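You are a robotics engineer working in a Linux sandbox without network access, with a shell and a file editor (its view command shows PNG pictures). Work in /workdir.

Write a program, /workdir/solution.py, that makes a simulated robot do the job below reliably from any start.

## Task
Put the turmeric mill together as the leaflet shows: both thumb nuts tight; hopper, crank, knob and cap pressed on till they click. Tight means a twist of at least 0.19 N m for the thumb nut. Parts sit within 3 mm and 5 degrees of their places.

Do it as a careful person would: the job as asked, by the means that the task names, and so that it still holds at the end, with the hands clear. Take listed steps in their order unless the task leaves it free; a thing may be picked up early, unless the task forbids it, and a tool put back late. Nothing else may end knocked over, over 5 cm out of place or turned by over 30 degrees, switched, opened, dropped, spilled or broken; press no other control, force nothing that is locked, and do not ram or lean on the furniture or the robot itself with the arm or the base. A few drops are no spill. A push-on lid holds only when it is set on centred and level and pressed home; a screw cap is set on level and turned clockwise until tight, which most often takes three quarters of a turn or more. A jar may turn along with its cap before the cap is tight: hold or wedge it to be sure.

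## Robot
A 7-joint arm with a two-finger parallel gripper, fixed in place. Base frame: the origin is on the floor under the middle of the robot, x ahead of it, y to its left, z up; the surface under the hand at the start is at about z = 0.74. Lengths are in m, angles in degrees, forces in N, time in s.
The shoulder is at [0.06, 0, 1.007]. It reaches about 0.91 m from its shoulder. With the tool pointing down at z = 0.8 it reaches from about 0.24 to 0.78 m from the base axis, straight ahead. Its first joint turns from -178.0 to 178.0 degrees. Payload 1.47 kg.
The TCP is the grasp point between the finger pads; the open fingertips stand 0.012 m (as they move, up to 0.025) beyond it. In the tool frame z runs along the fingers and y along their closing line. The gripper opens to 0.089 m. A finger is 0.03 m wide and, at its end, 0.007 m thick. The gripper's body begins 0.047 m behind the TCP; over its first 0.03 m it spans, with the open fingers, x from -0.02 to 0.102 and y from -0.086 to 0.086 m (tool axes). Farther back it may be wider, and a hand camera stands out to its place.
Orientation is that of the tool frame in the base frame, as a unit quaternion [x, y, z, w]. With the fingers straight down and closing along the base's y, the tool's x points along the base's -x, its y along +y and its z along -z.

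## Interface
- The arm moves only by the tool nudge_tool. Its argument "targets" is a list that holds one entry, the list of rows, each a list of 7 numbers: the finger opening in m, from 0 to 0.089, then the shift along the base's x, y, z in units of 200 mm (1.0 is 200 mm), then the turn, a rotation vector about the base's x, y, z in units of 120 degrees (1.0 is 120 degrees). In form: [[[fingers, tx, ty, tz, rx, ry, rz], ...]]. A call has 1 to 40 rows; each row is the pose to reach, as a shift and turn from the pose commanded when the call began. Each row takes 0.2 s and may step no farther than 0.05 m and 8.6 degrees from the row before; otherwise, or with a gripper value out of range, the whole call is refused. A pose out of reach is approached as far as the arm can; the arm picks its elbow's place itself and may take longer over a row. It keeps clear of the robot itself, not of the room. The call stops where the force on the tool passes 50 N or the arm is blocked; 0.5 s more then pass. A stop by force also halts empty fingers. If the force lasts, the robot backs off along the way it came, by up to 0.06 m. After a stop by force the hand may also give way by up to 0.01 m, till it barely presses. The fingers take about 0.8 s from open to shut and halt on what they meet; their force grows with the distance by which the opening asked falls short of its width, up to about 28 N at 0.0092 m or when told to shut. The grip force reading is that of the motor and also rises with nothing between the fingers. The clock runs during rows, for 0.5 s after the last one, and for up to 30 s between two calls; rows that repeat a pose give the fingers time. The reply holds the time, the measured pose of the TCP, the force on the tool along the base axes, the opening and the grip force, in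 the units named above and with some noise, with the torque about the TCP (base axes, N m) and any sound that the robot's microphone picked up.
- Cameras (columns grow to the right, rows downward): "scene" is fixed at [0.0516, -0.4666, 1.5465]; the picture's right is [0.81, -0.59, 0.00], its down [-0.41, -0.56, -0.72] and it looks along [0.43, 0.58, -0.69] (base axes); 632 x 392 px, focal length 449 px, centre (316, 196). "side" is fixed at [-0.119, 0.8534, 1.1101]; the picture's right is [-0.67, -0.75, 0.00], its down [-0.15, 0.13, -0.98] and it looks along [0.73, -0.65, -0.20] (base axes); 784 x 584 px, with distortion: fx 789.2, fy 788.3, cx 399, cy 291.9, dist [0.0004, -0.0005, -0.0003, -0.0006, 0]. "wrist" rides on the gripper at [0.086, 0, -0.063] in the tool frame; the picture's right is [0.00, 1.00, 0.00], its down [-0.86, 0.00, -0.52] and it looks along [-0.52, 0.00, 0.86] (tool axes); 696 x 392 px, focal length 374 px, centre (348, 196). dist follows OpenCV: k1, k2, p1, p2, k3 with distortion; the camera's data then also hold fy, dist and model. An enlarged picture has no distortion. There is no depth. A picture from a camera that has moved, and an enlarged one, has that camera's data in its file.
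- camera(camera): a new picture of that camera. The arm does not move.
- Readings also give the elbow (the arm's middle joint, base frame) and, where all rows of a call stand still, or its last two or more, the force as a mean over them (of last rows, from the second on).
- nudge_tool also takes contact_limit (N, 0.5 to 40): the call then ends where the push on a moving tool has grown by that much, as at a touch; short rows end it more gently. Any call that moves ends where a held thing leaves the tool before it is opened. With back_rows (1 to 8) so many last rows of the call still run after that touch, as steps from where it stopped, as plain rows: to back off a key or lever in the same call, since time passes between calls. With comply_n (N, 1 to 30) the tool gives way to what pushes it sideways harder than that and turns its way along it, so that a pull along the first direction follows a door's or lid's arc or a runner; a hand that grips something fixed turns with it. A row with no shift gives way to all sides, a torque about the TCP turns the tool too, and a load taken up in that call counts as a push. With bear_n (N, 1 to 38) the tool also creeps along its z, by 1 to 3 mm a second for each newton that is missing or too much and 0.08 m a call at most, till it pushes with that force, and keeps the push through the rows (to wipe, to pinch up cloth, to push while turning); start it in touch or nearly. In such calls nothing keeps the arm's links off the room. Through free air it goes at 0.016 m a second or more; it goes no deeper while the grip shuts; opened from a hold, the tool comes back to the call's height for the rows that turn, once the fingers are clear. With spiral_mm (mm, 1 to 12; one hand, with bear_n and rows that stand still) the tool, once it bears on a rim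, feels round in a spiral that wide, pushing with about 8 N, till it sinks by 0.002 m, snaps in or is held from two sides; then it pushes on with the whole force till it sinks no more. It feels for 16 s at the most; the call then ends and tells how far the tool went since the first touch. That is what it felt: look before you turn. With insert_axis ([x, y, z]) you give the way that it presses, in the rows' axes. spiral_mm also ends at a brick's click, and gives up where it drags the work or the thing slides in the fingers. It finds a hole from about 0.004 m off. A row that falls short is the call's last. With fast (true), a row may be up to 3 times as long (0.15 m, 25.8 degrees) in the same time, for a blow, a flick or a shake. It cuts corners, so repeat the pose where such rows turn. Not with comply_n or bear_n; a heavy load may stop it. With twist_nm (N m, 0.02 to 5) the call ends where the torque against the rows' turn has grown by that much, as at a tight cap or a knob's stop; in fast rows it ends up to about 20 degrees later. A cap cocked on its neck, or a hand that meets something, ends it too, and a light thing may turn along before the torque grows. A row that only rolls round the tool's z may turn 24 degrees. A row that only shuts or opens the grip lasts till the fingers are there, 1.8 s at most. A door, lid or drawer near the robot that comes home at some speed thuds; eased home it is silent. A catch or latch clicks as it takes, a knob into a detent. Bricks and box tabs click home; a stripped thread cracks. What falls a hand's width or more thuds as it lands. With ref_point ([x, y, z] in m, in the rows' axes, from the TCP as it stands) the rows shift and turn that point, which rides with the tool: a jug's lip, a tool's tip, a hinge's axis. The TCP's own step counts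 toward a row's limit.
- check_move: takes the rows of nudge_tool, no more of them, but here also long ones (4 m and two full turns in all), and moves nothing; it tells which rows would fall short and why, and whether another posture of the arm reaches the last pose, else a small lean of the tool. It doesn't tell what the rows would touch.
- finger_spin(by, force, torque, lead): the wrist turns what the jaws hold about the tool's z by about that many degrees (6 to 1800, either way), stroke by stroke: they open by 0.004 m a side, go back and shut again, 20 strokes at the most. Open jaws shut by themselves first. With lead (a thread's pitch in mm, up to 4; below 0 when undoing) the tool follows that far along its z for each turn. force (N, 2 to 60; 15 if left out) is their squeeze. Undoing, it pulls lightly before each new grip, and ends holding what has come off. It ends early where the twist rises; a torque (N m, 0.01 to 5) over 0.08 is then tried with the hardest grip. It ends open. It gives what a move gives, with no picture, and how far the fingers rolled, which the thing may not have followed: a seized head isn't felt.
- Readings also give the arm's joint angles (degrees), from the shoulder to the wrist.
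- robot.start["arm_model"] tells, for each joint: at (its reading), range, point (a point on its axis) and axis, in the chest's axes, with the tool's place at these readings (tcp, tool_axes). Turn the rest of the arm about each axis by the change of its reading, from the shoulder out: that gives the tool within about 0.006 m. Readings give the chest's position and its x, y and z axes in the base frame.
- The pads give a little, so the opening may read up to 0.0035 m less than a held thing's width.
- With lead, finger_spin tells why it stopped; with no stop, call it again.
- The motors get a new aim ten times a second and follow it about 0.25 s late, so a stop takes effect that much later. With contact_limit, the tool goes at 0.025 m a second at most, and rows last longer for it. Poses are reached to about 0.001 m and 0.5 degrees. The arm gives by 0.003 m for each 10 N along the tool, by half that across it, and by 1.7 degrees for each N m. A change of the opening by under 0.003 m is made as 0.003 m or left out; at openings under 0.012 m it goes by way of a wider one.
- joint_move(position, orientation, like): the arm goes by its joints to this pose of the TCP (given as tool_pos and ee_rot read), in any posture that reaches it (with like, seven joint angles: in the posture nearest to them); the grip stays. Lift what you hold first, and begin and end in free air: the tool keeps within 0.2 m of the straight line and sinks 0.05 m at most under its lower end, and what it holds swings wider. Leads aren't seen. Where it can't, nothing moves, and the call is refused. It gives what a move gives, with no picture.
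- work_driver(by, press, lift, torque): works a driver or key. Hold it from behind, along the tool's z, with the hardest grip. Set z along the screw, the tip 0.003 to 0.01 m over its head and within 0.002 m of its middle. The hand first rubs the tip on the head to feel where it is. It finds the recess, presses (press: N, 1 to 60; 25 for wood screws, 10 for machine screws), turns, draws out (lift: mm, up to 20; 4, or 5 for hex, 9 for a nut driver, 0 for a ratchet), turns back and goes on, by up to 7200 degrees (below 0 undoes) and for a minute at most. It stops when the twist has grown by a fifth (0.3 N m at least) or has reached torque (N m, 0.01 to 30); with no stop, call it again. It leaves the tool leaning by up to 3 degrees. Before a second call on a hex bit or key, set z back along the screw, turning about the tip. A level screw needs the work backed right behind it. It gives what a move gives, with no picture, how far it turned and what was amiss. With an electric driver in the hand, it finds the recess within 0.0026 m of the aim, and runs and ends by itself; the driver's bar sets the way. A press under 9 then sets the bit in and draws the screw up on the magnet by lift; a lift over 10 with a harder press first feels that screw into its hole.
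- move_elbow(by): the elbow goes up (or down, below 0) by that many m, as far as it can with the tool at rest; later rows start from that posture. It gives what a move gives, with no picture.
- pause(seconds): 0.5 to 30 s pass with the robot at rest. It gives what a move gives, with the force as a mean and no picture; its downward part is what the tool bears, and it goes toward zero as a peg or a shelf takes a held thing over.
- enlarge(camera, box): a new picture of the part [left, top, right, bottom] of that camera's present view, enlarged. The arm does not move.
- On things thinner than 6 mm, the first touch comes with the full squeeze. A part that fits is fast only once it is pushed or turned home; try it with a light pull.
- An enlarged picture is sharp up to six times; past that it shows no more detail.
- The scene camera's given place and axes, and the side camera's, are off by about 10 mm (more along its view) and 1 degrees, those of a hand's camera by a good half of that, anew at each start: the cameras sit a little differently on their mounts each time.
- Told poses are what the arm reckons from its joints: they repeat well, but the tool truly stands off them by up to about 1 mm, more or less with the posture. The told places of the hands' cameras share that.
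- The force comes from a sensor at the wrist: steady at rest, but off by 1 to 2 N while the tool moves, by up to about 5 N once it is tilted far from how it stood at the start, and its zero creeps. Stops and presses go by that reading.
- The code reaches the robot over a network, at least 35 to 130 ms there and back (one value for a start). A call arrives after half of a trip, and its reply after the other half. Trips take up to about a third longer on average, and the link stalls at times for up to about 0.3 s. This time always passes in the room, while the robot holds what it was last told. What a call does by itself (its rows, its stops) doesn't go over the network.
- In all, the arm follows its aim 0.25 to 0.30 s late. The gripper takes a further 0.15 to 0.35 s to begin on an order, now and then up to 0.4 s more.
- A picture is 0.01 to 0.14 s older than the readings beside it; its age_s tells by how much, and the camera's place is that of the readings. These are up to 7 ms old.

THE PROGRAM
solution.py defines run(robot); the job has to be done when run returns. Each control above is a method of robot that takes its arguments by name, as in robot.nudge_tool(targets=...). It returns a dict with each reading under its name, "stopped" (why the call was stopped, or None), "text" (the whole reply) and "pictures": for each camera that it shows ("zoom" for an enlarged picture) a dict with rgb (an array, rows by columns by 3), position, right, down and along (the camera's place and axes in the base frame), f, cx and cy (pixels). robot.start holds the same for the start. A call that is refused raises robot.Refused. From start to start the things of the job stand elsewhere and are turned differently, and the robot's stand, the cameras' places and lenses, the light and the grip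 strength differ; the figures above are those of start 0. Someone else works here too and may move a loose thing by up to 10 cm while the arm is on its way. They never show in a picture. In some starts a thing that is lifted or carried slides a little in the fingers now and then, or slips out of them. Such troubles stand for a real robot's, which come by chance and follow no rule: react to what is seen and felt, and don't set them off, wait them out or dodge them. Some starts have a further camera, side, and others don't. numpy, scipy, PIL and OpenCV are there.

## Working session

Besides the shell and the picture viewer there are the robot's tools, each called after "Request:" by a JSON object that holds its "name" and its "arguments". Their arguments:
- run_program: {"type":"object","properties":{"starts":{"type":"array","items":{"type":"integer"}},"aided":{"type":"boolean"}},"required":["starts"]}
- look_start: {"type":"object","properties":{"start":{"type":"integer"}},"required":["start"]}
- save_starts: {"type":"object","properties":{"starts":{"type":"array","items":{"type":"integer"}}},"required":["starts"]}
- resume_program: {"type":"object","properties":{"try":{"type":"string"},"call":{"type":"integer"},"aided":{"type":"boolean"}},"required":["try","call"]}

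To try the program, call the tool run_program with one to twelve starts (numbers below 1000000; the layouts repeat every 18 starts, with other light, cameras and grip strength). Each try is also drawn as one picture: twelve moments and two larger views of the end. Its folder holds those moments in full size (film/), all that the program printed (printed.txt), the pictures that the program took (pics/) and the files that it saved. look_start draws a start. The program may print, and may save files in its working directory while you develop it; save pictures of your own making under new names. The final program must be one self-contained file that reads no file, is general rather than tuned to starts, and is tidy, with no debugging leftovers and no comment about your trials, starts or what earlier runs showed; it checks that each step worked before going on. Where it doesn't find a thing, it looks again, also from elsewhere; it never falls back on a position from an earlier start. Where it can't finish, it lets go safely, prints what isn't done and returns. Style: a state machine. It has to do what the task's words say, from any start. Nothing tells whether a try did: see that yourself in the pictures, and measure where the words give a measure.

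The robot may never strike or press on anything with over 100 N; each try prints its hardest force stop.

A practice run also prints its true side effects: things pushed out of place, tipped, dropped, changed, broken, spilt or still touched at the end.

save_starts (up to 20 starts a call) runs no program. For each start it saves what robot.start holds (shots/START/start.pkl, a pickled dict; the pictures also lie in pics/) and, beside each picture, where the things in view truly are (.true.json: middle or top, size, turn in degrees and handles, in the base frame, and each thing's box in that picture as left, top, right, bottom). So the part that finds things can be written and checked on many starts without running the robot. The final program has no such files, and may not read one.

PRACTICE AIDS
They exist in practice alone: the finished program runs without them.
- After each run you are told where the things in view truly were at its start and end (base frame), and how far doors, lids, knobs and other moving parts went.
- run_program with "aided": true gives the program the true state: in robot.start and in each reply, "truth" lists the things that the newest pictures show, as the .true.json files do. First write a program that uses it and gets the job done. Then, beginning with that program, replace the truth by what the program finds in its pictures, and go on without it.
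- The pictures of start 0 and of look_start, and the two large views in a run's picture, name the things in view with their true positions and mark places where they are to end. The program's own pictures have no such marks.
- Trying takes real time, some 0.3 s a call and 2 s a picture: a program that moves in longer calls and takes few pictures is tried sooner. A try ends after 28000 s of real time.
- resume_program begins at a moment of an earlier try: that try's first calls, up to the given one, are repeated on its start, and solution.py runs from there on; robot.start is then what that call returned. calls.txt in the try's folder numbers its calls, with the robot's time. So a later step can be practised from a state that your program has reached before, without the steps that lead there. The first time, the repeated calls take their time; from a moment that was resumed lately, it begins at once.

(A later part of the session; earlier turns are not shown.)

```bash
cd /workdir && cat dev/p7_hand.py; sed -n 1,330p dev/p8_job.py
```

```text
# ---------------------------------------------------------------- the part in the hand

class Hand:
    """Takes one part at a time, and knows how it sits between the fingers."""

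    def __init__(self, arm, planner, bench):
        self.arm, self.planner, self.bench = arm, planner, bench
        self.part = self.grip = self.grasp = None

    @property
    def pose(self):
        return self.arm.pose @ self.grasp

    @property
    def holds(self):
        return self.part is not None and self.arm.width > self.arm.opening + 2.5 * MM

    def check(self):
        if not self.holds:
            raise Setback(f"the {self.part.kind.name} slipped out of the fingers")

    def grasp_at(self, part, grip):
        """Comes down on a part from above it and grips it."""
        arm, tool = self.arm, grip.on(part)
        opening = arm.opening
        arm.line(tool.shifted(UP * (arm.aim.p[2] - tool.p[2] - 0.018)), rest=0)
        arm.line(tool, step=0.01, contact_limit=5)
        self.planner.failed.append(tool)
        if arm.pose.gap(tool)[0] > 2.5 * MM:
            raise Setback(f"the fingers met something beside the {part.kind.name}")
        arm.set_opening(grip.width - 12 * MM)
        if abs(arm.width - grip.width) > 3.5 * MM:
            arm.set_opening(opening)
            raise Setback(f"what the fingers met is not as wide as the {part.kind.name}")
        self.planner.failed.pop()
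        self.part, self.grip = part, grip
        self.grasp = grip.tool.inverse().shifted(arm.pose.inner(tool.p) * [1, 0, 1])
        self.bench.things.remove(part)
        part.loose = True

    def lift(self, aside):
        """Draws the part aside and lifts it over the things that lie about; warily if it may be caught under one."""
        arm, part, start = self.arm, self.part, self.arm.aim
        tops = [thing.points[:, 2].max() for thing in self.bench.things if thing.loose and thing.kind is not SPINDLE]
        rise = max([self.bench.table_z + 0.025, *tops]) + (12 + part.kind.sag) * MM - part.points[:, 2].min()
        tool = start.shifted(aside)
        rows = self.planner.ascent(tool, tool.p[2] + max(rise, 0.03)) or [tool.shifted(0.03 * UP)]
        rows = [tool.shifted(0.01 * UP), *rows[1:], rows[-1]]
        if part.studied or aside.any():
            stopped = arm.send([*straight(start, tool, 0.005), *rows], contact_limit=10)
        else:
            stopped = arm.send(rows)
        self.check()
        if stopped:
            arm.line(start, step=0.005, contact_limit=10)
            self.let_go(0.03)
            self.planner.failed.append(start)
            raise Setback(f"the {part.kind.name} is caught under something")

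    def regard(self, suspicious=False):
        """Measures how the part sits in the fingers: as gripped, or else slid down and tipped. Tells if either fits."""
        kind, shape, point = self.part.kind, self.part.shape, self.grip.point
        view = self.arm.look(self.pose.outer(shape.middle), 1.3 * shape.size + 0.02)
        screens = self.bench.screens([view])
        axes = view.tool.R @ tool_attitude(0, self.grip.lean).T
        swivel = 3 if kind is CRANK else 0.1
        before = view.tool @ self.grasp

        def fitted(start, across, down, pitch):
            pose, support = fit([view], shape, start, (across, 0.5, down, 0.1, pitch, swivel), screens=screens,
                                pivot=point, axes=axes)
            shift = (pose.outer(point) - before.outer(point)) / MM
            oddness = 0.04 * np.linalg.norm(shift[:2]) + max(0.05 * shift[2], -0.01 * shift[2])
            return support - oddness - 0.01 * min(pose.gap(before)[1], 8), np.linalg.norm(shift), pose

        # One picture hardly tells a shift across the fingers from one along them, so these are tried apart.
        merit, shift, pose = fitted(before, 2, 0, 0.3)
        if suspicious or shift > 1.1 or merit < kind.plain + 0.05:
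            slid = [fitted(before.turned(pitch * axes[:, 1], before.outer(point)).shifted(-sag * MM * UP), 0.2, 3, 4)
                    for sag in (0, 4, 8) for pitch in (-14, -7, 0, 7, 14)]
            merit, _, pose = max([(merit + 0.05 * (shift < 1.1), shift, pose), *slid], key=lambda result: result[0])
        if merit > 0.45:
            self.grasp = view.tool.inverse() @ pose
        return merit > 0.45

    def carry(self, pose):
        """Brings the part to a pose through free air."""
        self.planner.convey(pose @ self.grasp.inverse(), hand_boxes(self.arm.width), self.bench.points(),
                            (self.part.shape, self.grasp))
        self.check()

    def move(self, pose, **options):
        """Moves the part straight to a pose. Returns why it stopped, if it did."""
        stopped = self.arm.line(pose @ self.grasp.inverse(), **options)
        self.check()
        return stopped

    def follow(self, poses, **options):
        """Moves the part through poses that lie close together."""
        self.arm.send([pose @ self.grasp.inverse() for pose in (*poses, poses[-1])], **options)
        self.check()

    def let_go(self, rise):
        """Opens a little and rises; a finger that lies under the part is drawn out first. Notes where the part was left."""
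        part, part.pose = self.part, self.pose
        self.arm.set_opening(self.grip.width + 8 * MM)
        self.bench.things.append(part)
        self.part = None
        if abs(self.arm.aim.R[2, 1]) > 0.5:
            self.arm.shift(-0.03 * self.arm.aim.axis, step=0.005)
        self.arm.shift(rise * UP, step=0.02)


# ---------------------------------------------------------------- the job

@dataclass
class Move:
    """A part, how to take it and where to bring it: to its seat, or to a spot on the table, where it comes to rest."""
    part: Thing
    grip: Grip
    goal: Pose
    rest: Pose = None
    origin: Pose = None
    felt_in: bool = False

    @property
    def to_seat(self):
        return self.rest is None


class Assembly:
    """The state machine. Each state is a method that returns the next one; a setback leads to recover."""

    MOST_SETBACKS = 8
    MOST_APPROACHES = 24
    TIGHT = 0.3
    HARDEST_PRESS = 42

    def __init__(self, robot):
        self.robot = robot
        self.arm = Arm(robot)
        self.planner = Planner(self.arm)
        self.bench = Bench(self.arm, self.planner)
        self.hand = Hand(self.arm, self.planner, self.bench)
        self.todo = list(JOBS)
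        self.subject = self.move = None
        self.missed = None
        self.trouble = None
        self.tight = False
        self.setbacks = self.approaches = self.pushes = 0

    def run(self):
        state = self.survey
        while state:
            try:
                state = state()
            except (Setback, self.robot.Refused) as trouble:
                self.trouble = str(trouble)
                self.setbacks += 1
                state = self.recover if self.setbacks <= self.MOST_SETBACKS else self.give_up

    @property
    def job(self):
        return self.todo[0]

    @property
    def clicked(self):
        return "snap" in self.arm.sounds or "click" in self.arm.sounds

    def at_height(self, pose, z):
        """The pose moved straight up or down, till its foot is z mm over the table."""
        return pose.shifted(UP * (self.bench.table_z + z * MM - pose.p[2]))

    def height(self, pose):
        return (pose.p[2] - self.bench.table_z) / MM

    # ------------------------------------------------------------ finding a part

    def survey(self):
        self.bench.survey()
        return self.choose

    def choose(self):
        """Settles what to pick up next."""
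        if not self.todo:
            return self.inspect
        self.move = None
        if self.approaches > self.MOST_APPROACHES:
            self.trouble = f"the {self.job.kind.name} could not be brought to its place"
            return self.give_up
        parts = self.bench.loose(self.job.kind)
        if not parts:
            return self.search
        self.subject = part = parts[0]
        if part.kind in self.bench.fallen and self.unsure(part):
            return self.study
        if self.job.kind is KNOB and part.tilt < 20 and not self.bench.follow_crank(self.bench.fitted(CRANK)):
            raise Setback("the crank is not to be made out")
        blockers = self.in_lane() if self.job.kind is SCOOP else []
        if blockers:
            self.subject = part = blockers[0]
            self.move = self.move_aside(part)
        else:
            self.move = self.first_move(part, [part]) or self.make_room(part)
        if self.move:
            return self.approach
        return self.study if self.unsure(part) else self.push_out

    def unsure(self, part):
        return not part.studied and not self.bench.in_holder(part)

    def study(self):
        """Makes sure of a part that may have fallen, or lies in a tight place, before the hand comes near it."""
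        part = self.subject
        self.approaches += 1
        if self.bench.study(part) > 0.18:
            return self.choose
        self.doubt(part)
        return self.search

    def doubt(self, part):
        """Strikes a part off the stock, to be looked for afresh."""
        if part in self.bench.things:
            self.bench.things.remove(part)
        self.bench.mistaken.append(part)
        self.missed = part.kind, part.middle

    def search(self):
        """Looks for a missing part: where it was last, then all over the table, from two sets of places."""
        bench = self.bench
        kind, point = self.missed or (self.job.kind, None)
        self.missed = None
        seen = []
        for views in bench.searches(point):
            bench.take_stock(views)
            if sum(thing.score > 0.32 for thing in bench.loose(kind)) >= bench.wanted[kind]:
                return self.choose
            bench.fallen.add(kind)
            seen += views
        if not bench.trace(kind, seen):
            bench.take_stock(seen, picky=False)
        if not bench.loose(self.job.kind):
            self.setbacks += 3
            raise Setback(f"the {self.job.kind.name} is nowhere to be seen")
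        return self.choose

    # ------------------------------------------------------------ planning a move

    def in_lane(self):
        """The parts that lie where the scoop is slid in."""
        lane = Shape(box(-34, 34, -165, 0, 7, 80))
        return [thing for thing in self.bench.things if thing.loose and thing.kind.holds and thing.kind is not SCOOP
                and lane.contains(self.bench.mill.pose.inner(thing.points), 0).any()]

    def move_to_seat(self, part, but):
        """A move that takes a part straight to its seat, or None. The things in but are no obstacles."""
        job, points = self.job, self.bench.points(*but)
        for grip in self.planner.grips(part, job.kind.holds[:1], job.leans if part.tilt < 20 else ALL_LEANS, points):
            moves = []
            for yaw, lean in itertools.product(job.yaws, grip.leans_for(0)):
                spin = Pose(R=tool_attitude(yaw, lean) @ grip.tool.R.T).yaw
                if job.kind.period and abs(wrap(spin, job.kind.period)) > 3 or job.kind is THUMB_NUT and abs(lean) > 2:
                    continue
                seat = self.bench.seat(job) @ upright(np.zeros(3), spin - wrap(spin, job.kind.period or 1))
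                tool = self.at_height(seat, job.release) @ grip.tool
                joints = self.planner.posture(tool, hand_boxes(grip.width + 8 * MM), points, -1 * MM)
                above = self.arm.kinematics.solve(self.at_height(seat, job.entry + job.kind.sag + 30) @ grip.tool)
                if joints is not None and above is not None:
                    moves.append((abs(joints[6]) + 100 * len(moves) * (yaw == 270), len(moves), Move(part, grip, seat)))
            if moves:
                return min(moves)[2]
        return None

    def set_downs(self, part, tilt, but):
        """Yields moves that put a part on a free spot of the table with this tilt (None: as it is).

        A squat part may be let go somewhat short of that tilt, and then settles by itself.
        """
        points = self.bench.points(*but)
        spots = self.bench.free_spots(part, points)
        leans = ALL_LEANS if part.tilt > 20 else range(0, 51, 10)
        grips = (self.planner.grips(part, part.kind.holds, leans, points)
                 or self.planner.grips(part, part.kind.holds, ALL_LEANS, points, (-9, 0, 9))
                 or self.planner.grips(part, (), leans[::2], points))
        for short, grip in itertools.product((0,) if tilt is None or part.kind is KNOB else (0, 15), grips):
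            taken = tilt_and_yaw(grip.on(part).R)[1]
            yaws = sorted(range(-300, -59, 30), key=lambda yaw: abs(wrap(yaw - taken)))
            for lean, spot, yaw in itertools.product(grip.leans_for(tilt, short), spots, yaws):
                goal, rest = (resting(part.shape, tool_attitude(yaw, angle) @ grip.tool.R.T, spot)
                              for angle in (lean - math.copysign(short, lean), lean))
                strain = self.planner.strain(goal @ grip.tool, grip.opening, points, 0.06)
                if strain is not None and strain < 2.5:
                    yield Move(part, grip, goal, rest)

    def roll_backs(self, part, but):
        """Yields moves that roll a bar toward its foot: the hand lets it go tipped sideways, and it settles from there."""
        points = self.bench.points(*but)
        grips = self.planner.grips(part, (), range(-30, 46, 15), points)
        for grip, spot, yaw, roll in itertools.product(grips, self.bench.free_spots(part, points),
                                                       (-180, -135, -225, -90, -270), (40, -40)):
            R, further = (turn(angle * level(yaw)) @ tool_attitude(yaw, grip.lean) @ grip.tool.R.T
                          for angle in (roll, 2 * roll))
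            goal, opening = resting(part.shape, R, spot), grip.width + 8 * MM
            goal = goal.shifted(max(spot[2] - lowest(hand_boxes(opening), goal @ grip.tool).min(), 0) * UP)
            strain = self.planner.strain(goal @ grip.tool, opening, points, 0.06)
            if R[2, 2] > part.pose.axis[2] + 0.2 and strain is not None and strain < 2.5:
                yield Move(part, grip, goal, resting(part.shape, further, spot))

    def move_aside(self, part):
        return next(self.set_downs(part, None, [part]), None)

    def move_nearer(self, part, stops, but):
        """The first move of a way to the seat with so many stops on the table, or None."""
        if stops == 0:
            return self.move_to_seat(part, but)
        lower = [tilt for tilt in {0, *part.kind.tilts} if quarter_turns(part.kind, tilt) == part.quarter_turns - 1]
        found = []
        for tilt in lower + [None] * (part.quarter_turns < stops):
            for move in itertools.islice(self.set_downs(part, tilt, but), 12):
                then = self.move_nearer(part.at(move.rest), stops - 1, but)
                if then:
                    found.append((then.grip.cost - abs(then.grip.lean) / 10, len(found), move))
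                    if found[-1][0] < 1.2 or len(found) > 5 or stops > 1:
                        break
            if found:
                return min(found)[2]
        return None

    def first_move(self, part, but):
        """The first move of the way to the seat with the fewest stops, or None. A leaning part is put down first."""
        if part.rolled:
            moves = self.roll_backs(part, but)
        elif part.leaning:
            tilts = [90] if part.kind is SPINDLE else sorted(part.kind.tilts, key=lambda tilt: abs(tilt - part.tilt))
            moves = (move for tilt in (*tilts, None) for move in self.set_downs(part, tilt, but))
        else:
            moves = (self.move_nearer(part, part.quarter_turns + more, but) for more in range(3))
        return next(filter(None, moves), None)

    def make_room(self, part):
        """A move that takes away a neighbour which is in the way, or None."""
        near = [thing for thing in self.bench.things if thing.loose and thing.kind.holds and thing is not part]
        near.sort(key=lambda thing: cdist(thing.points[::5], part.points[::5]).min())
        for count, thing in enumerate(near[:3], 1):
            if self.first_move(part, [part, *near[:count]]):
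                return self.move_aside(thing)
        return None

    # ------------------------------------------------------------ moving a part

    def approach(self):
        """Goes over the part and looks whether all is as planned. One picture tells too little of a leaning part."""
        arm, bench, part, grip = self.arm, self.bench, self.move.part, self.move.grip
        self.approaches += 1
        expected, planned = part.pose, grip.on(part)
        rise = hover_height(part, planned)
        self.planner.set_fingers(grip.opening, bench.points())
        self.planner.failed.append(planned)
        self.planner.travel(planned.shifted(rise * UP), hand_boxes(arm.opening), bench.points())
        self.planner.failed.pop()
        if part.leaning:
            return self.pick
        bench.take_stock([arm.look()])
        found = bench.nearest(part)
        support = bench.examine(found) if found else 0
        if support < 0.4:
            self.doubt(found or part)
            return self.search
        if support < found.kind.plain and not found.studied:
            bench.fallen.add(found.kind)
            return self.choose
        part = self.move.part = found
        part.pose = part.like(expected)
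        if not part.pose.near(expected, 0.015, 12):
            return self.choose
        if self.planner.strain(grip.on(part), grip.opening, bench.points(part), rise - 0.015) is None:
            self.planner.failed.append(planned)
            return self.choose
        return self.pick

    def pick(self):
        part = self.move.part
        self.hand.grasp_at(part, self.move.grip)
        aside = self.planner.way_out(part, self.bench.points())
        self.move.origin = part.pose.shifted(aside)
        self.hand.lift(aside)
        self.arm.sounds = ""
        if not self.move.to_seat:
            return self.set_down
        return self.slide_in if part.kind is SCOOP else self.lower_in

    def set_down(self):
        """Puts the part in the hand on the table, or the spindle back into its holder."""
        hand, goal, part = self.hand, self.move.goal, self.hand.part
        hand.carry(goal.shifted((15 + 1.5 * part.kind.sag) * MM * UP))
        hand.regard()
        hand.move(goal.shifted(-1.5 * MM * UP), step=0.005, contact_limit=2)
        hand.let_go(0.02 + np.ptp(part.at(goal).points[:, 2]))
        part.pose, part.studied = self.move.rest, False
        return self.choose

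    def push_out(self):
        """Pushes a part that the jaws cannot get round into the open, with the shut fingers."""
        arm, bench, part = self.arm, self.bench, self.subject
        self.approaches += 1
        way = None if bench.in_holder(part) else self.planner.push(part, bench.points(part))
        if way is None:
            self.doubt(part)
            raise Setback(f"there is no way to take the {part.kind.name}")
        tool, shift = way
        self.planner.set_fingers(0, bench.points())
        self.planner.travel(tool.shifted(0.04 * UP), hand_boxes(0), bench.points())
        self.planner.failed.append(tool)
        if not arm.line(tool, step=0.005, contact_limit=4):
            arm.shift(shift, step=0.004, contact_limit=4)
        arm.shift(0.04 * UP)
        bench.things.remove(part)
        bench.fallen.add(part.kind)
        self.missed = part.kind, part.middle + shift
        return self.search

    def vantage(self, higher):
        """Where the part waits over its seat: the nearest place from which it leaves its peg in view."""
        hand, job, mill = self.hand, self.job, self.bench.mill.pose
        top = self.at_height(self.move.goal, job.entry + 5).p
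        for rise, aside in ((14, 0), (22, 0), (28, 0), (28, 24)):
            pose = self.at_height(self.move.goal, job.entry + job.kind.sag + rise + higher)
            pose = pose.shifted(aside * MM * mill.R[:, 1])
            eye = (hand.grasp.inverse() @ self.arm.hand_camera).p
            if not job.peg or not hand.part.shape.hides(pose.inner([top]), eye)[0]:
                break
        return pose

    def regard(self, suspicious=False):
        """A part that is not made out in the fingers is taken afresh, if there are tries to spare."""
        if not self.hand.regard(suspicious) and self.setbacks < self.MOST_SETBACKS / 2:
            raise Setback(f"the {self.job.kind.name} hangs askew in the fingers")

    def sight(self):
        """Measures what the part in the hand goes onto. Returns the part's pose for each height on its way in.
```

```bash
cd /workdir && sed -n 331,603p dev/p8_job.py
```

```text
        The way leads over the peg where that is seen, and then draws the peg into line.
        """
        bench, job = self.bench, self.job
        view = self.arm.look()
        load = (self.hand.part.shape, self.hand.pose)
        mill, support = fit([view], MILL.shape, bench.mill.pose, (1, 1, 0.5, 0, 0, 0.2), (2, 1.2, 0.7),
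                            [*bench.screens([view], bench.mill), load])
        mill = mill if support > 0.4 else bench.mill.pose
        seat = mill @ bench.mill.pose.inverse() @ self.move.goal
        sway = bench.sway(job.peg, self.at_height(seat, job.entry).p, load) if job.peg else np.zeros(3)
        return lambda z: seat.shifted((z - job.seat[2]) * MM * UP + ramp(job.entry - z, 24, 8) * sway)

    def lower_in(self):
        """Lowers the part into its place. Where it catches, the hand looks again, and then feels round as well."""
        hand, job = self.hand, self.job
        for attempt in range(4):
            if attempt:
                hand.move(self.at_height(hand.pose, job.entry + 10), step=0.01)
            hand.carry(self.vantage(3 * attempt))
            self.regard(suspicious=attempt > 1)
            way = self.sight()
            hand.move(way(job.entry + job.kind.sag + 3))
            if self.sink(way, feel=attempt > 0):
                return self.tighten if job.kind is THUMB_NUT else self.release
        raise Setback(f"the {job.kind.name} does not go in")

    def sink(self, way, feel):
        """Pushes the part lightly down its way. Tells whether it got as deep as it should."""
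        hand, release = self.hand, self.job.release
        for push in range(2 + feel):
            if push == 2:
                self.arm.stand(3, bear_n=9, spiral_mm=2.5, insert_axis=[0, 0, -1])
                hand.check()
            now = self.height(hand.pose)
            aside = (hand.pose.p - way(now).p) * [1, 1, 0] * (push == 2)
            hand.follow([way(z).shifted(aside) for z in (*np.arange(now - 4, release, -4), release)], contact_limit=6)
            if self.height(hand.pose) < release + 2.5:
                return True
        if self.height(hand.pose) < release + 12:
            hand.regard(suspicious=True)
        return self.height(hand.pose) < release + 2.5

    def slide_in(self):
        """Slides the scoop between its rails, up to the stop; it feels to both sides for the gap."""
        hand, job = self.hand, self.job
        ahead, right = self.bench.mill.pose.R[:, 1], self.bench.mill.pose.R[:, 0]
        hand.carry(self.move.goal.shifted(-0.076 * ahead + 0.012 * UP))
        self.regard()
        seat = self.sight()(job.seat[2] + 2)
        for aside in np.r_[0:2:0.4, 0:-3:-0.4, 2:3:0.4] * MM:
            hand.move(seat.shifted(-0.075 * ahead + aside * right), step=0.005)
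            hand.move(seat.shifted(-0.06 * ahead + aside * right), step=0.003, contact_limit=3)
            if np.dot(seat.p - hand.pose.p, ahead) < 0.065:
                hand.move(seat.shifted(0.012 * ahead + aside * right), step=0.005, contact_limit=6)
                break
        if np.dot(seat.p - hand.pose.p, ahead) > 4 * MM:
            raise Setback("the scoop does not slide in")
        self.arm.shift(-0.5 * MM * ahead - 2.5 * MM * UP, step=0.002, contact_limit=3)
        return self.release

    def tighten(self):
        """Turns the nut down its thread till it is tight on the bridge."""
        for _ in range(6):
            stopped = self.arm.call("finger_spin", by=1800, force=15, torque=self.TIGHT, lead=1)
            self.arm.opening = self.arm.width
            if stopped:
                break
        self.tight = "twist" in (stopped or "")
        return self.release

    def release(self):
        hand, job, part = self.hand, self.job, self.hand.part
        tips = lowest(hand_boxes(self.arm.width), self.arm.pose).min()
        hand.let_go(max(self.bench.table_z + (job.entry + 12) * MM - tips, 0.03))
        part.pose, part.loose = self.move.goal, False
        self.move.felt_in = "thud" not in self.arm.sounds
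        return self.check

    # ------------------------------------------------------------ checking and pressing

    def check(self):
        """Looks whether the part sits in its place."""
        job, part, seat = self.job, self.move.part, self.move.goal
        part.pose = seat
        short = 72 if job.kind is SCOOP else (job.release + 4 if self.move.felt_in else job.entry) - job.seat[2]
        pose = self.bench.measure(part, short)
        if pose is None:
            self.bench.things.remove(part)
            part.loose, self.missed = True, (part.kind, part.middle)
            raise Setback(f"the {job.kind.name} is not on the mill")
        part.pose = pose
        if job.press and self.clicked:
            return self.tick_off
        if self.seated(part.pose) and (self.tight or job.kind is not THUMB_NUT):
            return self.press if job.press else self.tick_off
        self.setbacks += 1
        self.trouble = f"the {job.kind.name} does not sit right"
        return self.take_again if self.setbacks <= self.MOST_SETBACKS else self.give_up

    def seated(self, pose):
        """Whether a pose is the seat's. A part that is still to be pressed home stands a little higher."""
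        offset = self.move.goal.inner(pose.p) / MM
        aside = 2 if self.job.kind is SCOOP else 8 if self.job.kind is KNOB else 3
        return math.hypot(*offset[:2]) < aside and offset[2] < (5 if self.job.press else 2.5)

    def take_again(self):
        """Takes hold of the part where it sits on the mill."""
        arm, job, part, grip = self.arm, self.job, self.move.part, self.move.grip
        tool = grip.on(part)
        rise = hover_height(part, tool) if job.kind is SCOOP else (job.entry + 30 - self.height(part.pose)) * MM
        self.planner.set_fingers(grip.width + 8 * MM, self.bench.points())
        self.planner.travel(tool.shifted(rise * UP), hand_boxes(arm.opening), self.bench.points())
        self.hand.grasp_at(part, grip)
        self.move.felt_in = False
        if job.kind is THUMB_NUT:
            return self.tighten
        self.withdraw()
        return self.slide_in if part.kind is SCOOP else self.lower_in

    def withdraw(self):
        """Draws the part in the hand out of the mill, the way it went in."""
        hand, job, seat = self.hand, self.job, self.move.goal
        offset = self.bench.mill.pose.R.T @ (hand.pose.p - seat.p)
        if job.kind is SCOOP:
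            if offset[1] > -0.07 and abs(offset[0]) < 0.01 and offset[2] < 0.02:
                hand.move(hand.pose.shifted(MM * UP - (0.076 + offset[1]) * seat.R[:, 1]), step=0.01)
        elif np.linalg.norm(offset[:2]) < 0.02 and self.height(hand.pose) < job.entry + 10:
            hand.move(self.at_height(hand.pose, job.entry + 14), step=0.005, contact_limit=15)

    def press(self):
        """Presses the part home with the fingertips, ever harder till it clicks."""
        arm, part, press, mill = self.arm, self.move.part, self.job.press, self.bench.mill.pose
        top = part.pose.p + press.top * MM * UP - press.front * MM * mill.R[:, 1]
        if press.lean:
            # Leaning fingers push the near rim toward the axis as well, so that the part does not tip.
            R, way = tool_attitude(mill.yaw - 90, press.lean), -UP
        else:
            # A loaded arm gives outward as well as upward, which this slant makes up for.
            yaw = min((mill.yaw, mill.yaw + 180), key=lambda yaw: abs(wrap(yaw - tilt_and_yaw(arm.aim.R)[1])))
            R, way = tool_attitude(yaw), 0.37 * unit((arm.kinematics.shoulder - top) * [1, 1, 0]) - UP
        self.planner.set_fingers(press.opening * MM, self.bench.points())
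        tool = Pose(top - tip_length(arm.opening) * R[:, 2], R)
        self.planner.travel(tool.shifted(0.025 * UP), hand_boxes(arm.opening), self.bench.points())
        arm.line(tool.shifted(-MM * UP), step=0.004, contact_limit=3)
        touch = arm.aim
        for depth in range(6, 43, 3):
            stopped = arm.line(touch.shifted(depth * MM * way), step=0.002)
            self.move.felt_in = depth < 9 or arm.force[2] > 3
            if stopped or self.clicked or np.linalg.norm(arm.force) > self.HARDEST_PRESS or not self.move.felt_in:
                break
        arm.line(touch, step=0.006, rest=0)
        arm.line(tool.shifted(0.03 * UP))
        if not self.clicked:
            raise Setback(f"the {part.kind.name} did not click")
        return self.check

    def tick_off(self):
        self.move.part.pose = self.move.goal
        self.bench.wanted[self.todo.pop(0).kind] -= 1
        self.setbacks = self.approaches = 0
        self.tight, self.planner.failed = False, []
        return self.choose

    def inspect(self):
        """A last look at the two parts that are still free to move: the crank with its knob, and the scoop."""
        bench, self.move = self.bench, None
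        knob, scoop = bench.fitted(KNOB), bench.fitted(SCOOP)
        seen = bench.follow_crank(knob)
        astray = math.dist(bench.mill.pose.inner(knob.pose.p)[:2] / MM, (PIN_X, 0))
        if seen and astray > (2.4 if self.approaches else 1.6) and self.approaches < 3:
            self.approaches += 1
            return self.turn_crank
        scoop.pose = seat = bench.seat(next(job for job in JOBS if job.kind is SCOOP))
        scoop.pose = bench.measure(scoop, 40) or seat
        short = math.inf if scoop.pose is seat else scoop.pose.gap(seat)[0] / MM
        if short > 2 and self.pushes < 2:
            self.pushes += 1
            return self.push_scoop
        amiss = [name for name, good in (("crank", seen and astray < 3), ("scoop", short < 2.5)) if not good]
        print(f"Not seen in its place at the end: {', '.join(amiss)}." if amiss else "The mill is put together.")
        return self.stand_clear

    def stand_clear(self):
        """Draws the hand up and away from the mill."""
        point = self.bench.mill.pose.outer([0, -0.1, 0])
        with contextlib.suppress(Setback, self.robot.Refused):
            self.bench.stand_off(point, 0.48, [(-180, 15), (-180, 25)])
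        return None

    def guide(self, part, shifts, leans=(0,), offsets=(0,)):
        """Takes a fitted part and moves it through these shifts, or till it meets a stop."""
        arm, bench = self.arm, self.bench
        for grip in self.planner.grips(part, part.kind.holds[:1], leans, bench.points(part), offsets)[:1]:
            self.planner.set_fingers(grip.opening, bench.points())
            self.planner.travel(grip.on(part).shifted(0.04 * UP), hand_boxes(grip.opening), bench.points())
            self.hand.grasp_at(part, grip)
            start = arm.aim
            arm.send([start.shifted(shift) for shift in (*shifts, shifts[-1])], contact_limit=8)
            self.hand.let_go(0.04)
            part.loose = False

    def turn_crank(self):
        """Brings the crank into line by its knob, and pushes the spindle upright within its play."""
        mill, knob, crank = self.bench.mill.pose, self.bench.fitted(KNOB), self.bench.fitted(CRANK)
        angle = -heading(mill.inner(knob.pose.p))
        arc = [knob.pose.turned(gone * UP, mill.p).p for gone in np.linspace(0, angle, 3 + int(abs(angle) / 3))]
        arc += list(np.linspace(arc[-1], mill.outer([(PIN_X - 1) * MM, 0, mill.inner(knob.pose.p)[2]]), 3))
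        self.guide(knob, arc - arc[0])
        knob.pose, crank.pose = upright(arc[-1]), upright(crank.pose.p, mill.yaw)
        return self.inspect

    def push_scoop(self):
        """Pushes the scoop back to its stop."""
        mill, scoop = self.bench.mill.pose, self.bench.fitted(SCOOP)
        reach = 0.015 - mill.inner(scoop.pose.p)[1]
        self.guide(scoop, np.arange(0, reach + 4 * MM, 4 * MM)[:, None] * mill.R[:, 1], range(30, 60, 5), (-9, 0, 9))
        return self.inspect

    # ------------------------------------------------------------ when something goes wrong

    def recover(self):
        """Finds the state from which the job goes on."""
        arm, hand, bench, move = self.arm, self.hand, self.bench, self.move
        if not bench.surveyed:
            return self.survey
        if move:
            bench.fallen.add(move.part.kind)
            move.part.studied = False
        if hand.holds:
            return self.put_back
        lost, hand.part = hand.part, None
        if lost:
            last = arm.pose @ hand.grasp
            arm.set_opening(move.grip.width + 8 * MM)
            if move.to_seat and np.linalg.norm((last.p - move.goal.p)[:2]) < (0.06 if lost.kind is SCOOP else 0.01):
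                lost.pose, lost.loose = move.goal, False
                bench.things.append(lost)
            else:
                self.missed = lost.kind, last.p
        arm.shift(0.03 * UP)
        if move and not move.part.loose:
            return self.check
        return self.search if self.missed else self.choose

    def put_back(self):
        """Returns the part in the hand to where it was taken from. A spindle that hangs askew is laid on bare table."""
        move, bench, hand = self.move, self.bench, self.hand
        if move.to_seat:
            self.withdraw()
        goal = rest = move.origin
        if bench.in_holder(move.part.at(goal)) and not hand.regard():
            for spot in bench.free_spots(move.part, bench.points())[:1]:
                yaw = heading(spot - self.arm.kinematics.shoulder) - 180
                goal, rest = (resting(SPINDLE.shape, tool_attitude(yaw, lean) @ hand.grasp.R, spot) for lean in (50, 90))
        self.move = Move(move.part, move.grip, goal, rest, move.origin)
        return self.set_down

    def give_up(self):
        """Puts down what the hand holds, draws it clear and tells what is left."""
        try:
            if self.hand.holds:
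                self.put_back()
                self.set_down()
            self.arm.shift(0.05 * UP)
        except (Setback, self.robot.Refused) as trouble:
            print(f"The hand could not be cleared: {trouble}.")
        left = [job.kind.name for job in self.todo] or ["the last look"]
        print(f"Stopped: {self.trouble}. Not done: {', '.join(left)}.")
        return None


def run(robot):
    Assembly(robot).run()
```

```bash
cd /workdir && cat dev/p0_head.py dev/p2_parts.py
```

```text
"""Puts the turmeric mill together as its leaflet shows.

The hand camera does the seeing: drawn shapes are fitted to the edges in its pictures.
A state machine takes the parts in the leaflet's order: find, pick, fit, check.
"""
import contextlib
import copy
import itertools
import math
from collections import Counter
from dataclasses import dataclass
from functools import cached_property, lru_cache

import cv2
import numpy as np
from scipy.optimize import least_squares
from scipy.spatial import cKDTree
from scipy.spatial.distance import cdist
from scipy.spatial.transform import Rotation

MM = 0.001
TABLE_Z = 0.74
UP = np.array([0.0, 0.0, 1.0])


# ---------------------------------------------------------------- geometry

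def unit(v):
    return v / (np.linalg.norm(v, axis=-1, keepdims=True) + 1e-12)


def wrap(angle, period=360.0):
    return (angle + period / 2) % period - period / 2


def turn(vector):
    """The rotation matrix of a rotation vector in degrees."""
    return Rotation.from_rotvec(np.asarray(vector, float), degrees=True).as_matrix()


def turn_vector(matrix):
    return Rotation.from_matrix(matrix).as_rotvec(degrees=True)


def heading(v):
    return math.degrees(math.atan2(v[1], v[0]))


def level(angle):
    """The level unit vector with this heading."""
    return np.array([math.cos(math.radians(angle)), math.sin(math.radians(angle)), 0.0])


def angle_between(a, b):
    return math.degrees(math.atan2(np.linalg.norm(np.cross(a, b)), np.dot(a, b)))


class Pose:
    """A place p and an attitude R."""

    def __init__(self, p=(0, 0, 0), R=None):
        self.p = np.array(p, float)
        self.R = np.eye(3) if R is None else np.array(R, float)

    def __matmul__(self, other):
        return Pose(self.p + self.R @ other.p, self.R @ other.R)

    def inverse(self):
        return Pose(-self.R.T @ self.p, self.R.T)

    def outer(self, points):
        return np.asarray(points) @ self.R.T + self.p

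    def inner(self, points):
        return (np.asarray(points) - self.p) @ self.R

    def shifted(self, by):
        return Pose(self.p + by, self.R)

    def turned(self, vector, about=None):
        about = self.p if about is None else about
        R = turn(vector)
        return Pose(about + R @ (self.p - about), R @ self.R)

    def towards(self, other, share):
        step = turn_vector(other.R @ self.R.T)
        return Pose(self.p + share * (other.p - self.p), turn(share * step) @ self.R)

    def gap(self, other):
        """Distance and angle to another pose."""
        return np.linalg.norm(other.p - self.p), np.linalg.norm(turn_vector(other.R @ self.R.T))

    def near(self, other, distance, angle):
        return np.all(np.array(self.gap(other)) < (distance, angle))

    @property
    def axis(self):
        return self.R[:, 2]

    @property
    def yaw(self):
        return heading(self.R[:, 0])


def upright(p, yaw=0.0):
    return Pose(p, turn([0, 0, yaw]))


# ---------------------------------------------------------------- the mill and its parts
# The mill's axes, as the leaflet's reader sees it: x to the right, y to the back, z up from the table.

POST_X = 50
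PIN_X = 66


def mill_shape():
    pieces = [box(-68.6, 68.6, -47.4, 47.4, 0.8, 9.8), box(-31, 31, 31.4, 36, 9.8, 21.8),
              Turned([(53.9, 27), (80, 27), (80, 24.5), (87.1, 24.5), (88, 23.6)]),
              hexagon(37, 62, 87.2, cut=True), hexagon(39, 87.9, 88, cut=True),
              bore(5.35, 66.3, 66.4), bore(7.35, 66.3, 66.4)]
    for side in (-1, 1):
        pieces += [Turned([(9.8, 8), (133.6, 8), (133.6, 3), (157, 3), (158, 2)], (side * POST_X, 0)),
                   box(side * 28.8 - 2.1, side * 28.8 + 2.1, -39.5, 31.4, 9.8, 17.3),
                   box(side * 34.5 - 8.5, side * 34.5 + 8.5, -6.8, 6.8, 57, 72.9)]
        pieces += [Turned([(9.8, 4.1), (10.6, 4.1)], (side * 59.2, y)) for y in (-37.1, 37.1)]
    return Shape(*pieces)


def leaflet_shape():
    shape = Shape(box(-211, 211, 0, 2, 0, 297), box(-202, 202, -0.01, 0, 7.5, 93), *LEAFLET_PLAN.pieces)
    shape.hull = MM * np.array([(x, 0, z) for x in np.linspace(-211, 211, 43) for z in np.linspace(0, 297, 31)])
    return shape


def tube(profile, radius):
    return Shape(Turned(profile), bore(radius, profile[0][0], profile[-1][0]))


@dataclass(frozen=True)
class Hold:
    """Where the jaws take a part (mm): about this point, reaching dip below it, turned by a multiple of step.

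    Jaws that come askew by some degrees turn the part to their own line as they shut.
    """
    point: tuple
    width: float
    dip: float
    spin: float = 0
    step: float = 15
    askew: float = 0


@dataclass(frozen=True)
class Kind:
    """A kind of part. The first hold is the one for fitting it; period is the turn after which it looks the same.

    tilts are the angles of its axis from the vertical at which it can rest, the one that it comes in first.
    plain is the least share of its edges that a near picture shows when its pose is right.
    A long part is carried higher by sag (mm), as it can slide that far down in the fingers.
    A flat bar has two more holds, for when it has rolled onto its edge or its back.
    """
    name: str
    colour: str
    shape: Shape
    holds: tuple = ()
    period: float = 0
    tilts: tuple = (0, 90, 180)
    plain: float = 0.45
    sag: float = 0
    bar_holds: tuple = ()

    def stance(self, tilt, spin):
        return resting(self.shape, turn([0, tilt, 0]) @ turn([0, 0, spin]), np.zeros(3))


def resting(shape, R, spot):
    """The pose of a shape with this attitude whose middle is over a spot of the table."""
    middle = R @ shape.middle
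    return Pose(spot - [middle[0], middle[1], 0 if R[2, 2] > 0.9999 else (shape.hull @ R[2]).min()], R)


MILL = Kind("mill", "green", mill_shape())
LEAFLET_PLAN = Shape(box(98, 179.5, -0.01, 0, 24.5, 79.4))
LEAFLET_STANCE = Pose([0, 0, 2 * MM], turn([-30, 0, 0]))
LEAFLET = Kind("leaflet", "green", leaflet_shape())
HOLDER = Kind("spindle holder", "wood", Shape(box(-34, 34, -34, 34, 0, 4), box(-21.5, 21.5, -21.5, 21.5, 4, 29.3),
                                              bore(6, 4, 29.3)), period=90, tilts=(0,))
RING_BURR = Kind("ring burr", "dark", Shape(hexagon(36, 0, 34), bore(13.4, 0, 34)),
                 (Hold((0, 0, 29), 36, 7, 90, 60), Hold((0, 0, 24), 41, 7, 0, 60)), period=60, tilts=(0, 90), plain=0.65)
SCOOP = Kind("scoop", "wood", Shape(Block(-26.1, -21.2, -30, 30, 0, 33.6, 2), Block(21.2, 26.1, -30, 30, 0, 33.6, 2),
                                    Block(-26.1, 26.1, -30, -26, 0, 33.6, 2), Block(-26.1, 26.1, 26, 30, 0, 33.6, 2),
                                    Block(-26.1, 26.1, -30, 30, 0, 2.3, 1.1), box(-21.2, 21.2, -26, 26, 2, 2.4),
                                    Block(-7.1, 7.1, -72.2, -28, 12.8, 26.9, 3.5)),
             (Hold((0, -54, 20), 14, 8, 90, 180), Hold((0, 0, 24), 52, 10, 90, 180), Hold((0, 0, 31), 60, 2.5, 0, 180)),
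             period=360, plain=0.55)
SPINDLE = Kind("spindle", "steel", Shape(Turned([(0, 4), (1, 5), (119.5, 5), (119.5, 3.5), (128, 3.5), (129, 2.5)])),
               tuple(Hold((0, 0, z), 10, 14) for z in (100, 65, 25)), tilts=(0, 90), plain=0.5, sag=30)
SPACER = Kind("spacer", "brass", tube([(0.3, 8), (11.7, 8)], 5.35), (Hold((0, 0, 6), 16, 4),), tilts=(0, 90), plain=0.7)
CONE_BURR = Kind("cone burr", "dark", tube([(0, 12.2), (16, 8), (27, 8)], 5.35), (Hold((0, 0, 22), 16, 5),),
                 tilts=(0, 100, 180), plain=0.65)
AUGER = Kind("auger", "orange", Shape(Turned([(0, 7.9), (20, 7.9)]), Turned([(3, 10.5), (16.5, 10.5)]), bore(5.8, 0, 20)),
             (Hold((0, 0, 10), 21, 7),), tilts=(0, 90))
HOPPER = Kind("hopper", "brass", Shape(Turned([(0, 28), (16.5, 28), (35, 37), (43.7, 37)]),
                                       Turned([(0, 24.9), (16.5, 24.9), (33, 34.1), (43.7, 34.1)], cut=True)),
              (Hold((0, 0, 39), 74, 5),), tilts=(0, 74.5, 180))
BRIDGE = Kind("bridge", "green", Shape(box(-61.9, 61.9, -12.9, 12.9, 0.2, 9.7), bore(8.25, 0.2, 9.7),
                                       bore(3.35, 0.2, 9.7, (-POST_X, 0)), bore(3.35, 0.2, 9.7, (POST_X, 0))),
              tuple(Hold((0, 0, 5), 25.8, 3.5, 0, 180, askew) for askew in (0, -35, 35)), period=180, tilts=(0,),
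              bar_holds=(Hold((0, 0, 5), 9.5, 2), Hold((0, 0, 5), 25.8, 3.5)))
BUSH = Kind("bush", "brass", tube([(0, 7.7), (8.9, 7.7), (8.9, 11.5), (17.6, 11.5)], 5.3), (Hold((0, 0, 13.5), 23, 3),),
            tilts=(0, 69, 90, 180), plain=0.75)
THUMB_NUT = Kind("thumb nut", "dark", tube([(0, 7.5), (5.5, 7.5), (5.5, 13), (13.65, 12.25)], 3.4),
                 (Hold((0, 0, 9.5), 25.6, 4),), tilts=(0, 45, 90, 180), plain=0.7)
FINENESS_RING = Kind("fineness ring", "steel", tube([(0.1, 17.5), (10.8, 17.25)], 5.55),
                     (Hold((0, 0, 5.5), 35.2, 3.5),), tilts=(0, 90))
CRANK = Kind("crank", "dark", Shape(Turned([(0.4, 11), (11.2, 11)]), box(9, 73.7, -7, 7, 0.6, 7.9), bore(5.25, 0.4, 11.2),
                                    Turned([(7.9, 4), (23.1, 4), (24.1, 3)], (PIN_X, 0))),
             (Hold((0, 0, 6), 22, 4, 0, 180), Hold((PIN_X, 0, 16), 8, 7)), period=360, tilts=(0,),
             bar_holds=(Hold((35, 0, 4), 7.3, 1), Hold((35, 0, 4), 14, 4)))
CAP = Kind("cap", "red", Shape(Turned([(0.3, 9), (12.2, 9), (15, 7.2)], smooth=True), bore(3.9, 0.3, 9)),
           (Hold((0, 0, 7), 18, 4),), plain=0.7)
KNOB = Kind("knob", "wood", Shape(Turned([(0, 9), (15, 9), (20.8, 13), (29.8, 13), (34.7, 10.5), (38, 5.5)], smooth=True),
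                                  bore(4.7, 0, 15)),
            (Hold((0, 0, 26), 26, 9),), tilts=(90, 79, 0), plain=0.65)


@dataclass(frozen=True)
class Press:
    """Where the fingertips press a part home (mm): this high over its foot, and this far to the front of its axis."""
    top: float
    opening: float = 0
    front: float = 0
    lean: float = 0


@dataclass(frozen=True)
class Peg:
    """The end of a part that others are slipped over, and how far it may stand from its place (mm)."""
    owner: Kind
    shape: Shape
    play: float


SPINDLE_END = Peg(SPINDLE, Shape(Turned([(-15, 5), (-9.5, 5), (-9.5, 3.5), (-1, 3.5), (0, 2.5)])), 7.5)
CRANK_PIN = Peg(CRANK, Shape(Turned([(-16.2, 4), (-1, 4), (0, 3)])), 2.5)


@dataclass(frozen=True, eq=False)
class Job:
    """One part of the leaflet. Heights are those of the part's foot over the table, in mm.

    The part meets the mill at entry and is let go at release. yaws are the hand's, in the mill's axes.
    """
    kind: Kind
    seat: tuple
    entry: float
    release: float
    peg: Peg = None
    yaws: tuple = (0, 180)
    leans: tuple = (0, 10, 20)
    press: Press = None


JOBS = [
    Job(RING_BURR, (0, 0, 62), 88, 67, yaws=(30, 150, 210, 330)),
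    Job(SCOOP, (0, 0.8, 10), 10, 10, yaws=(270,), leans=(15, 25)),
    Job(SPINDLE, (0, 0, 56), 96, 56, yaws=(0, 180, 270), leans=(0, 10, 20, 30, 40)),
    Job(SPACER, (0, 0, 68), 185, 120, SPINDLE_END),
    Job(CONE_BURR, (0, 0, 80), 185, 105, SPINDLE_END),
    Job(AUGER, (0, 0, 107), 185, 119, SPINDLE_END),
    Job(HOPPER, (0, 0, 80), 185, 88, press=Press(44.5, front=37, lean=25)),
    Job(BRIDGE, (0, 0, 134), 185, 134, SPINDLE_END),
    Job(BUSH, (0, 0, 135), 185, 135, SPINDLE_END),
    Job(THUMB_NUT, (-POST_X, 0, 144), 158, 149, leans=(0,)),
    Job(THUMB_NUT, (POST_X, 0, 144), 158, 149, leans=(0,)),
    Job(FINENESS_RING, (0, 0, 153), 185, 153, SPINDLE_END),
    Job(CRANK, (0, 0, 164), 185, 165, SPINDLE_END, yaws=(180, 0), press=Press(12, opening=12)),
    Job(CAP, (0, 0, 176.5), 185, 177, SPINDLE_END, press=Press(15)),
    Job(KNOB, (PIN_X, 0, 172), 188, 173, CRANK_PIN, yaws=(0, 180, 270), press=Press(38)),
]


def quarter_turns(kind, tilt):
    """How often a part has to be turned and put down till it stands upright. The spindle is turned in the hand."""
    return 0 if kind is SPINDLE else round(tilt / 90)


@dataclass(eq=False)
class Thing:
    """Something on the table or on the mill, and how surely it was seen.

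    A thing is studied once it was seen from near by and from two sides. A leaning one rests on something else.
    """
    kind: Kind
    pose: Pose
    score: float = 1.0
    loose: bool = True
    studied: bool = False
    leaning: bool = False

    @property
    def shape(self):
        return self.kind.shape

    @property
    def points(self):
        return self.pose.outer(self.shape.hull)

    @property
    def middle(self):
        return self.pose.outer(self.shape.middle)

    @property
    def tilt(self):
        return angle_between(self.pose.axis, UP)

    @property
    def turns(self):
        """Whether a turn about the vertical shows."""
        return bool(self.kind.period) or abs(self.pose.axis[2]) < 0.9

    @property
    def rolled(self):
        """Whether it is a bar that lies on its edge or its back."""
        return bool(self.kind.bar_holds) and self.tilt > 45 and abs(self.pose.R[2, 0]) < 0.5

    @property
    def trust(self):
        return self.score + 0.25 * self.studied

    @property
    def quarter_turns(self):
        return quarter_turns(self.kind, self.tilt)

    def like(self, other):
        """Of the poses in which it would look the same, the one that is turned most like another."""
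        spin = turn_vector(self.pose.R.T @ other.R)[2]
        return self.pose @ upright(np.zeros(3), spin - wrap(spin, self.kind.period or 1))

    def at(self, pose):
        return Thing(self.kind, pose, self.score)
```

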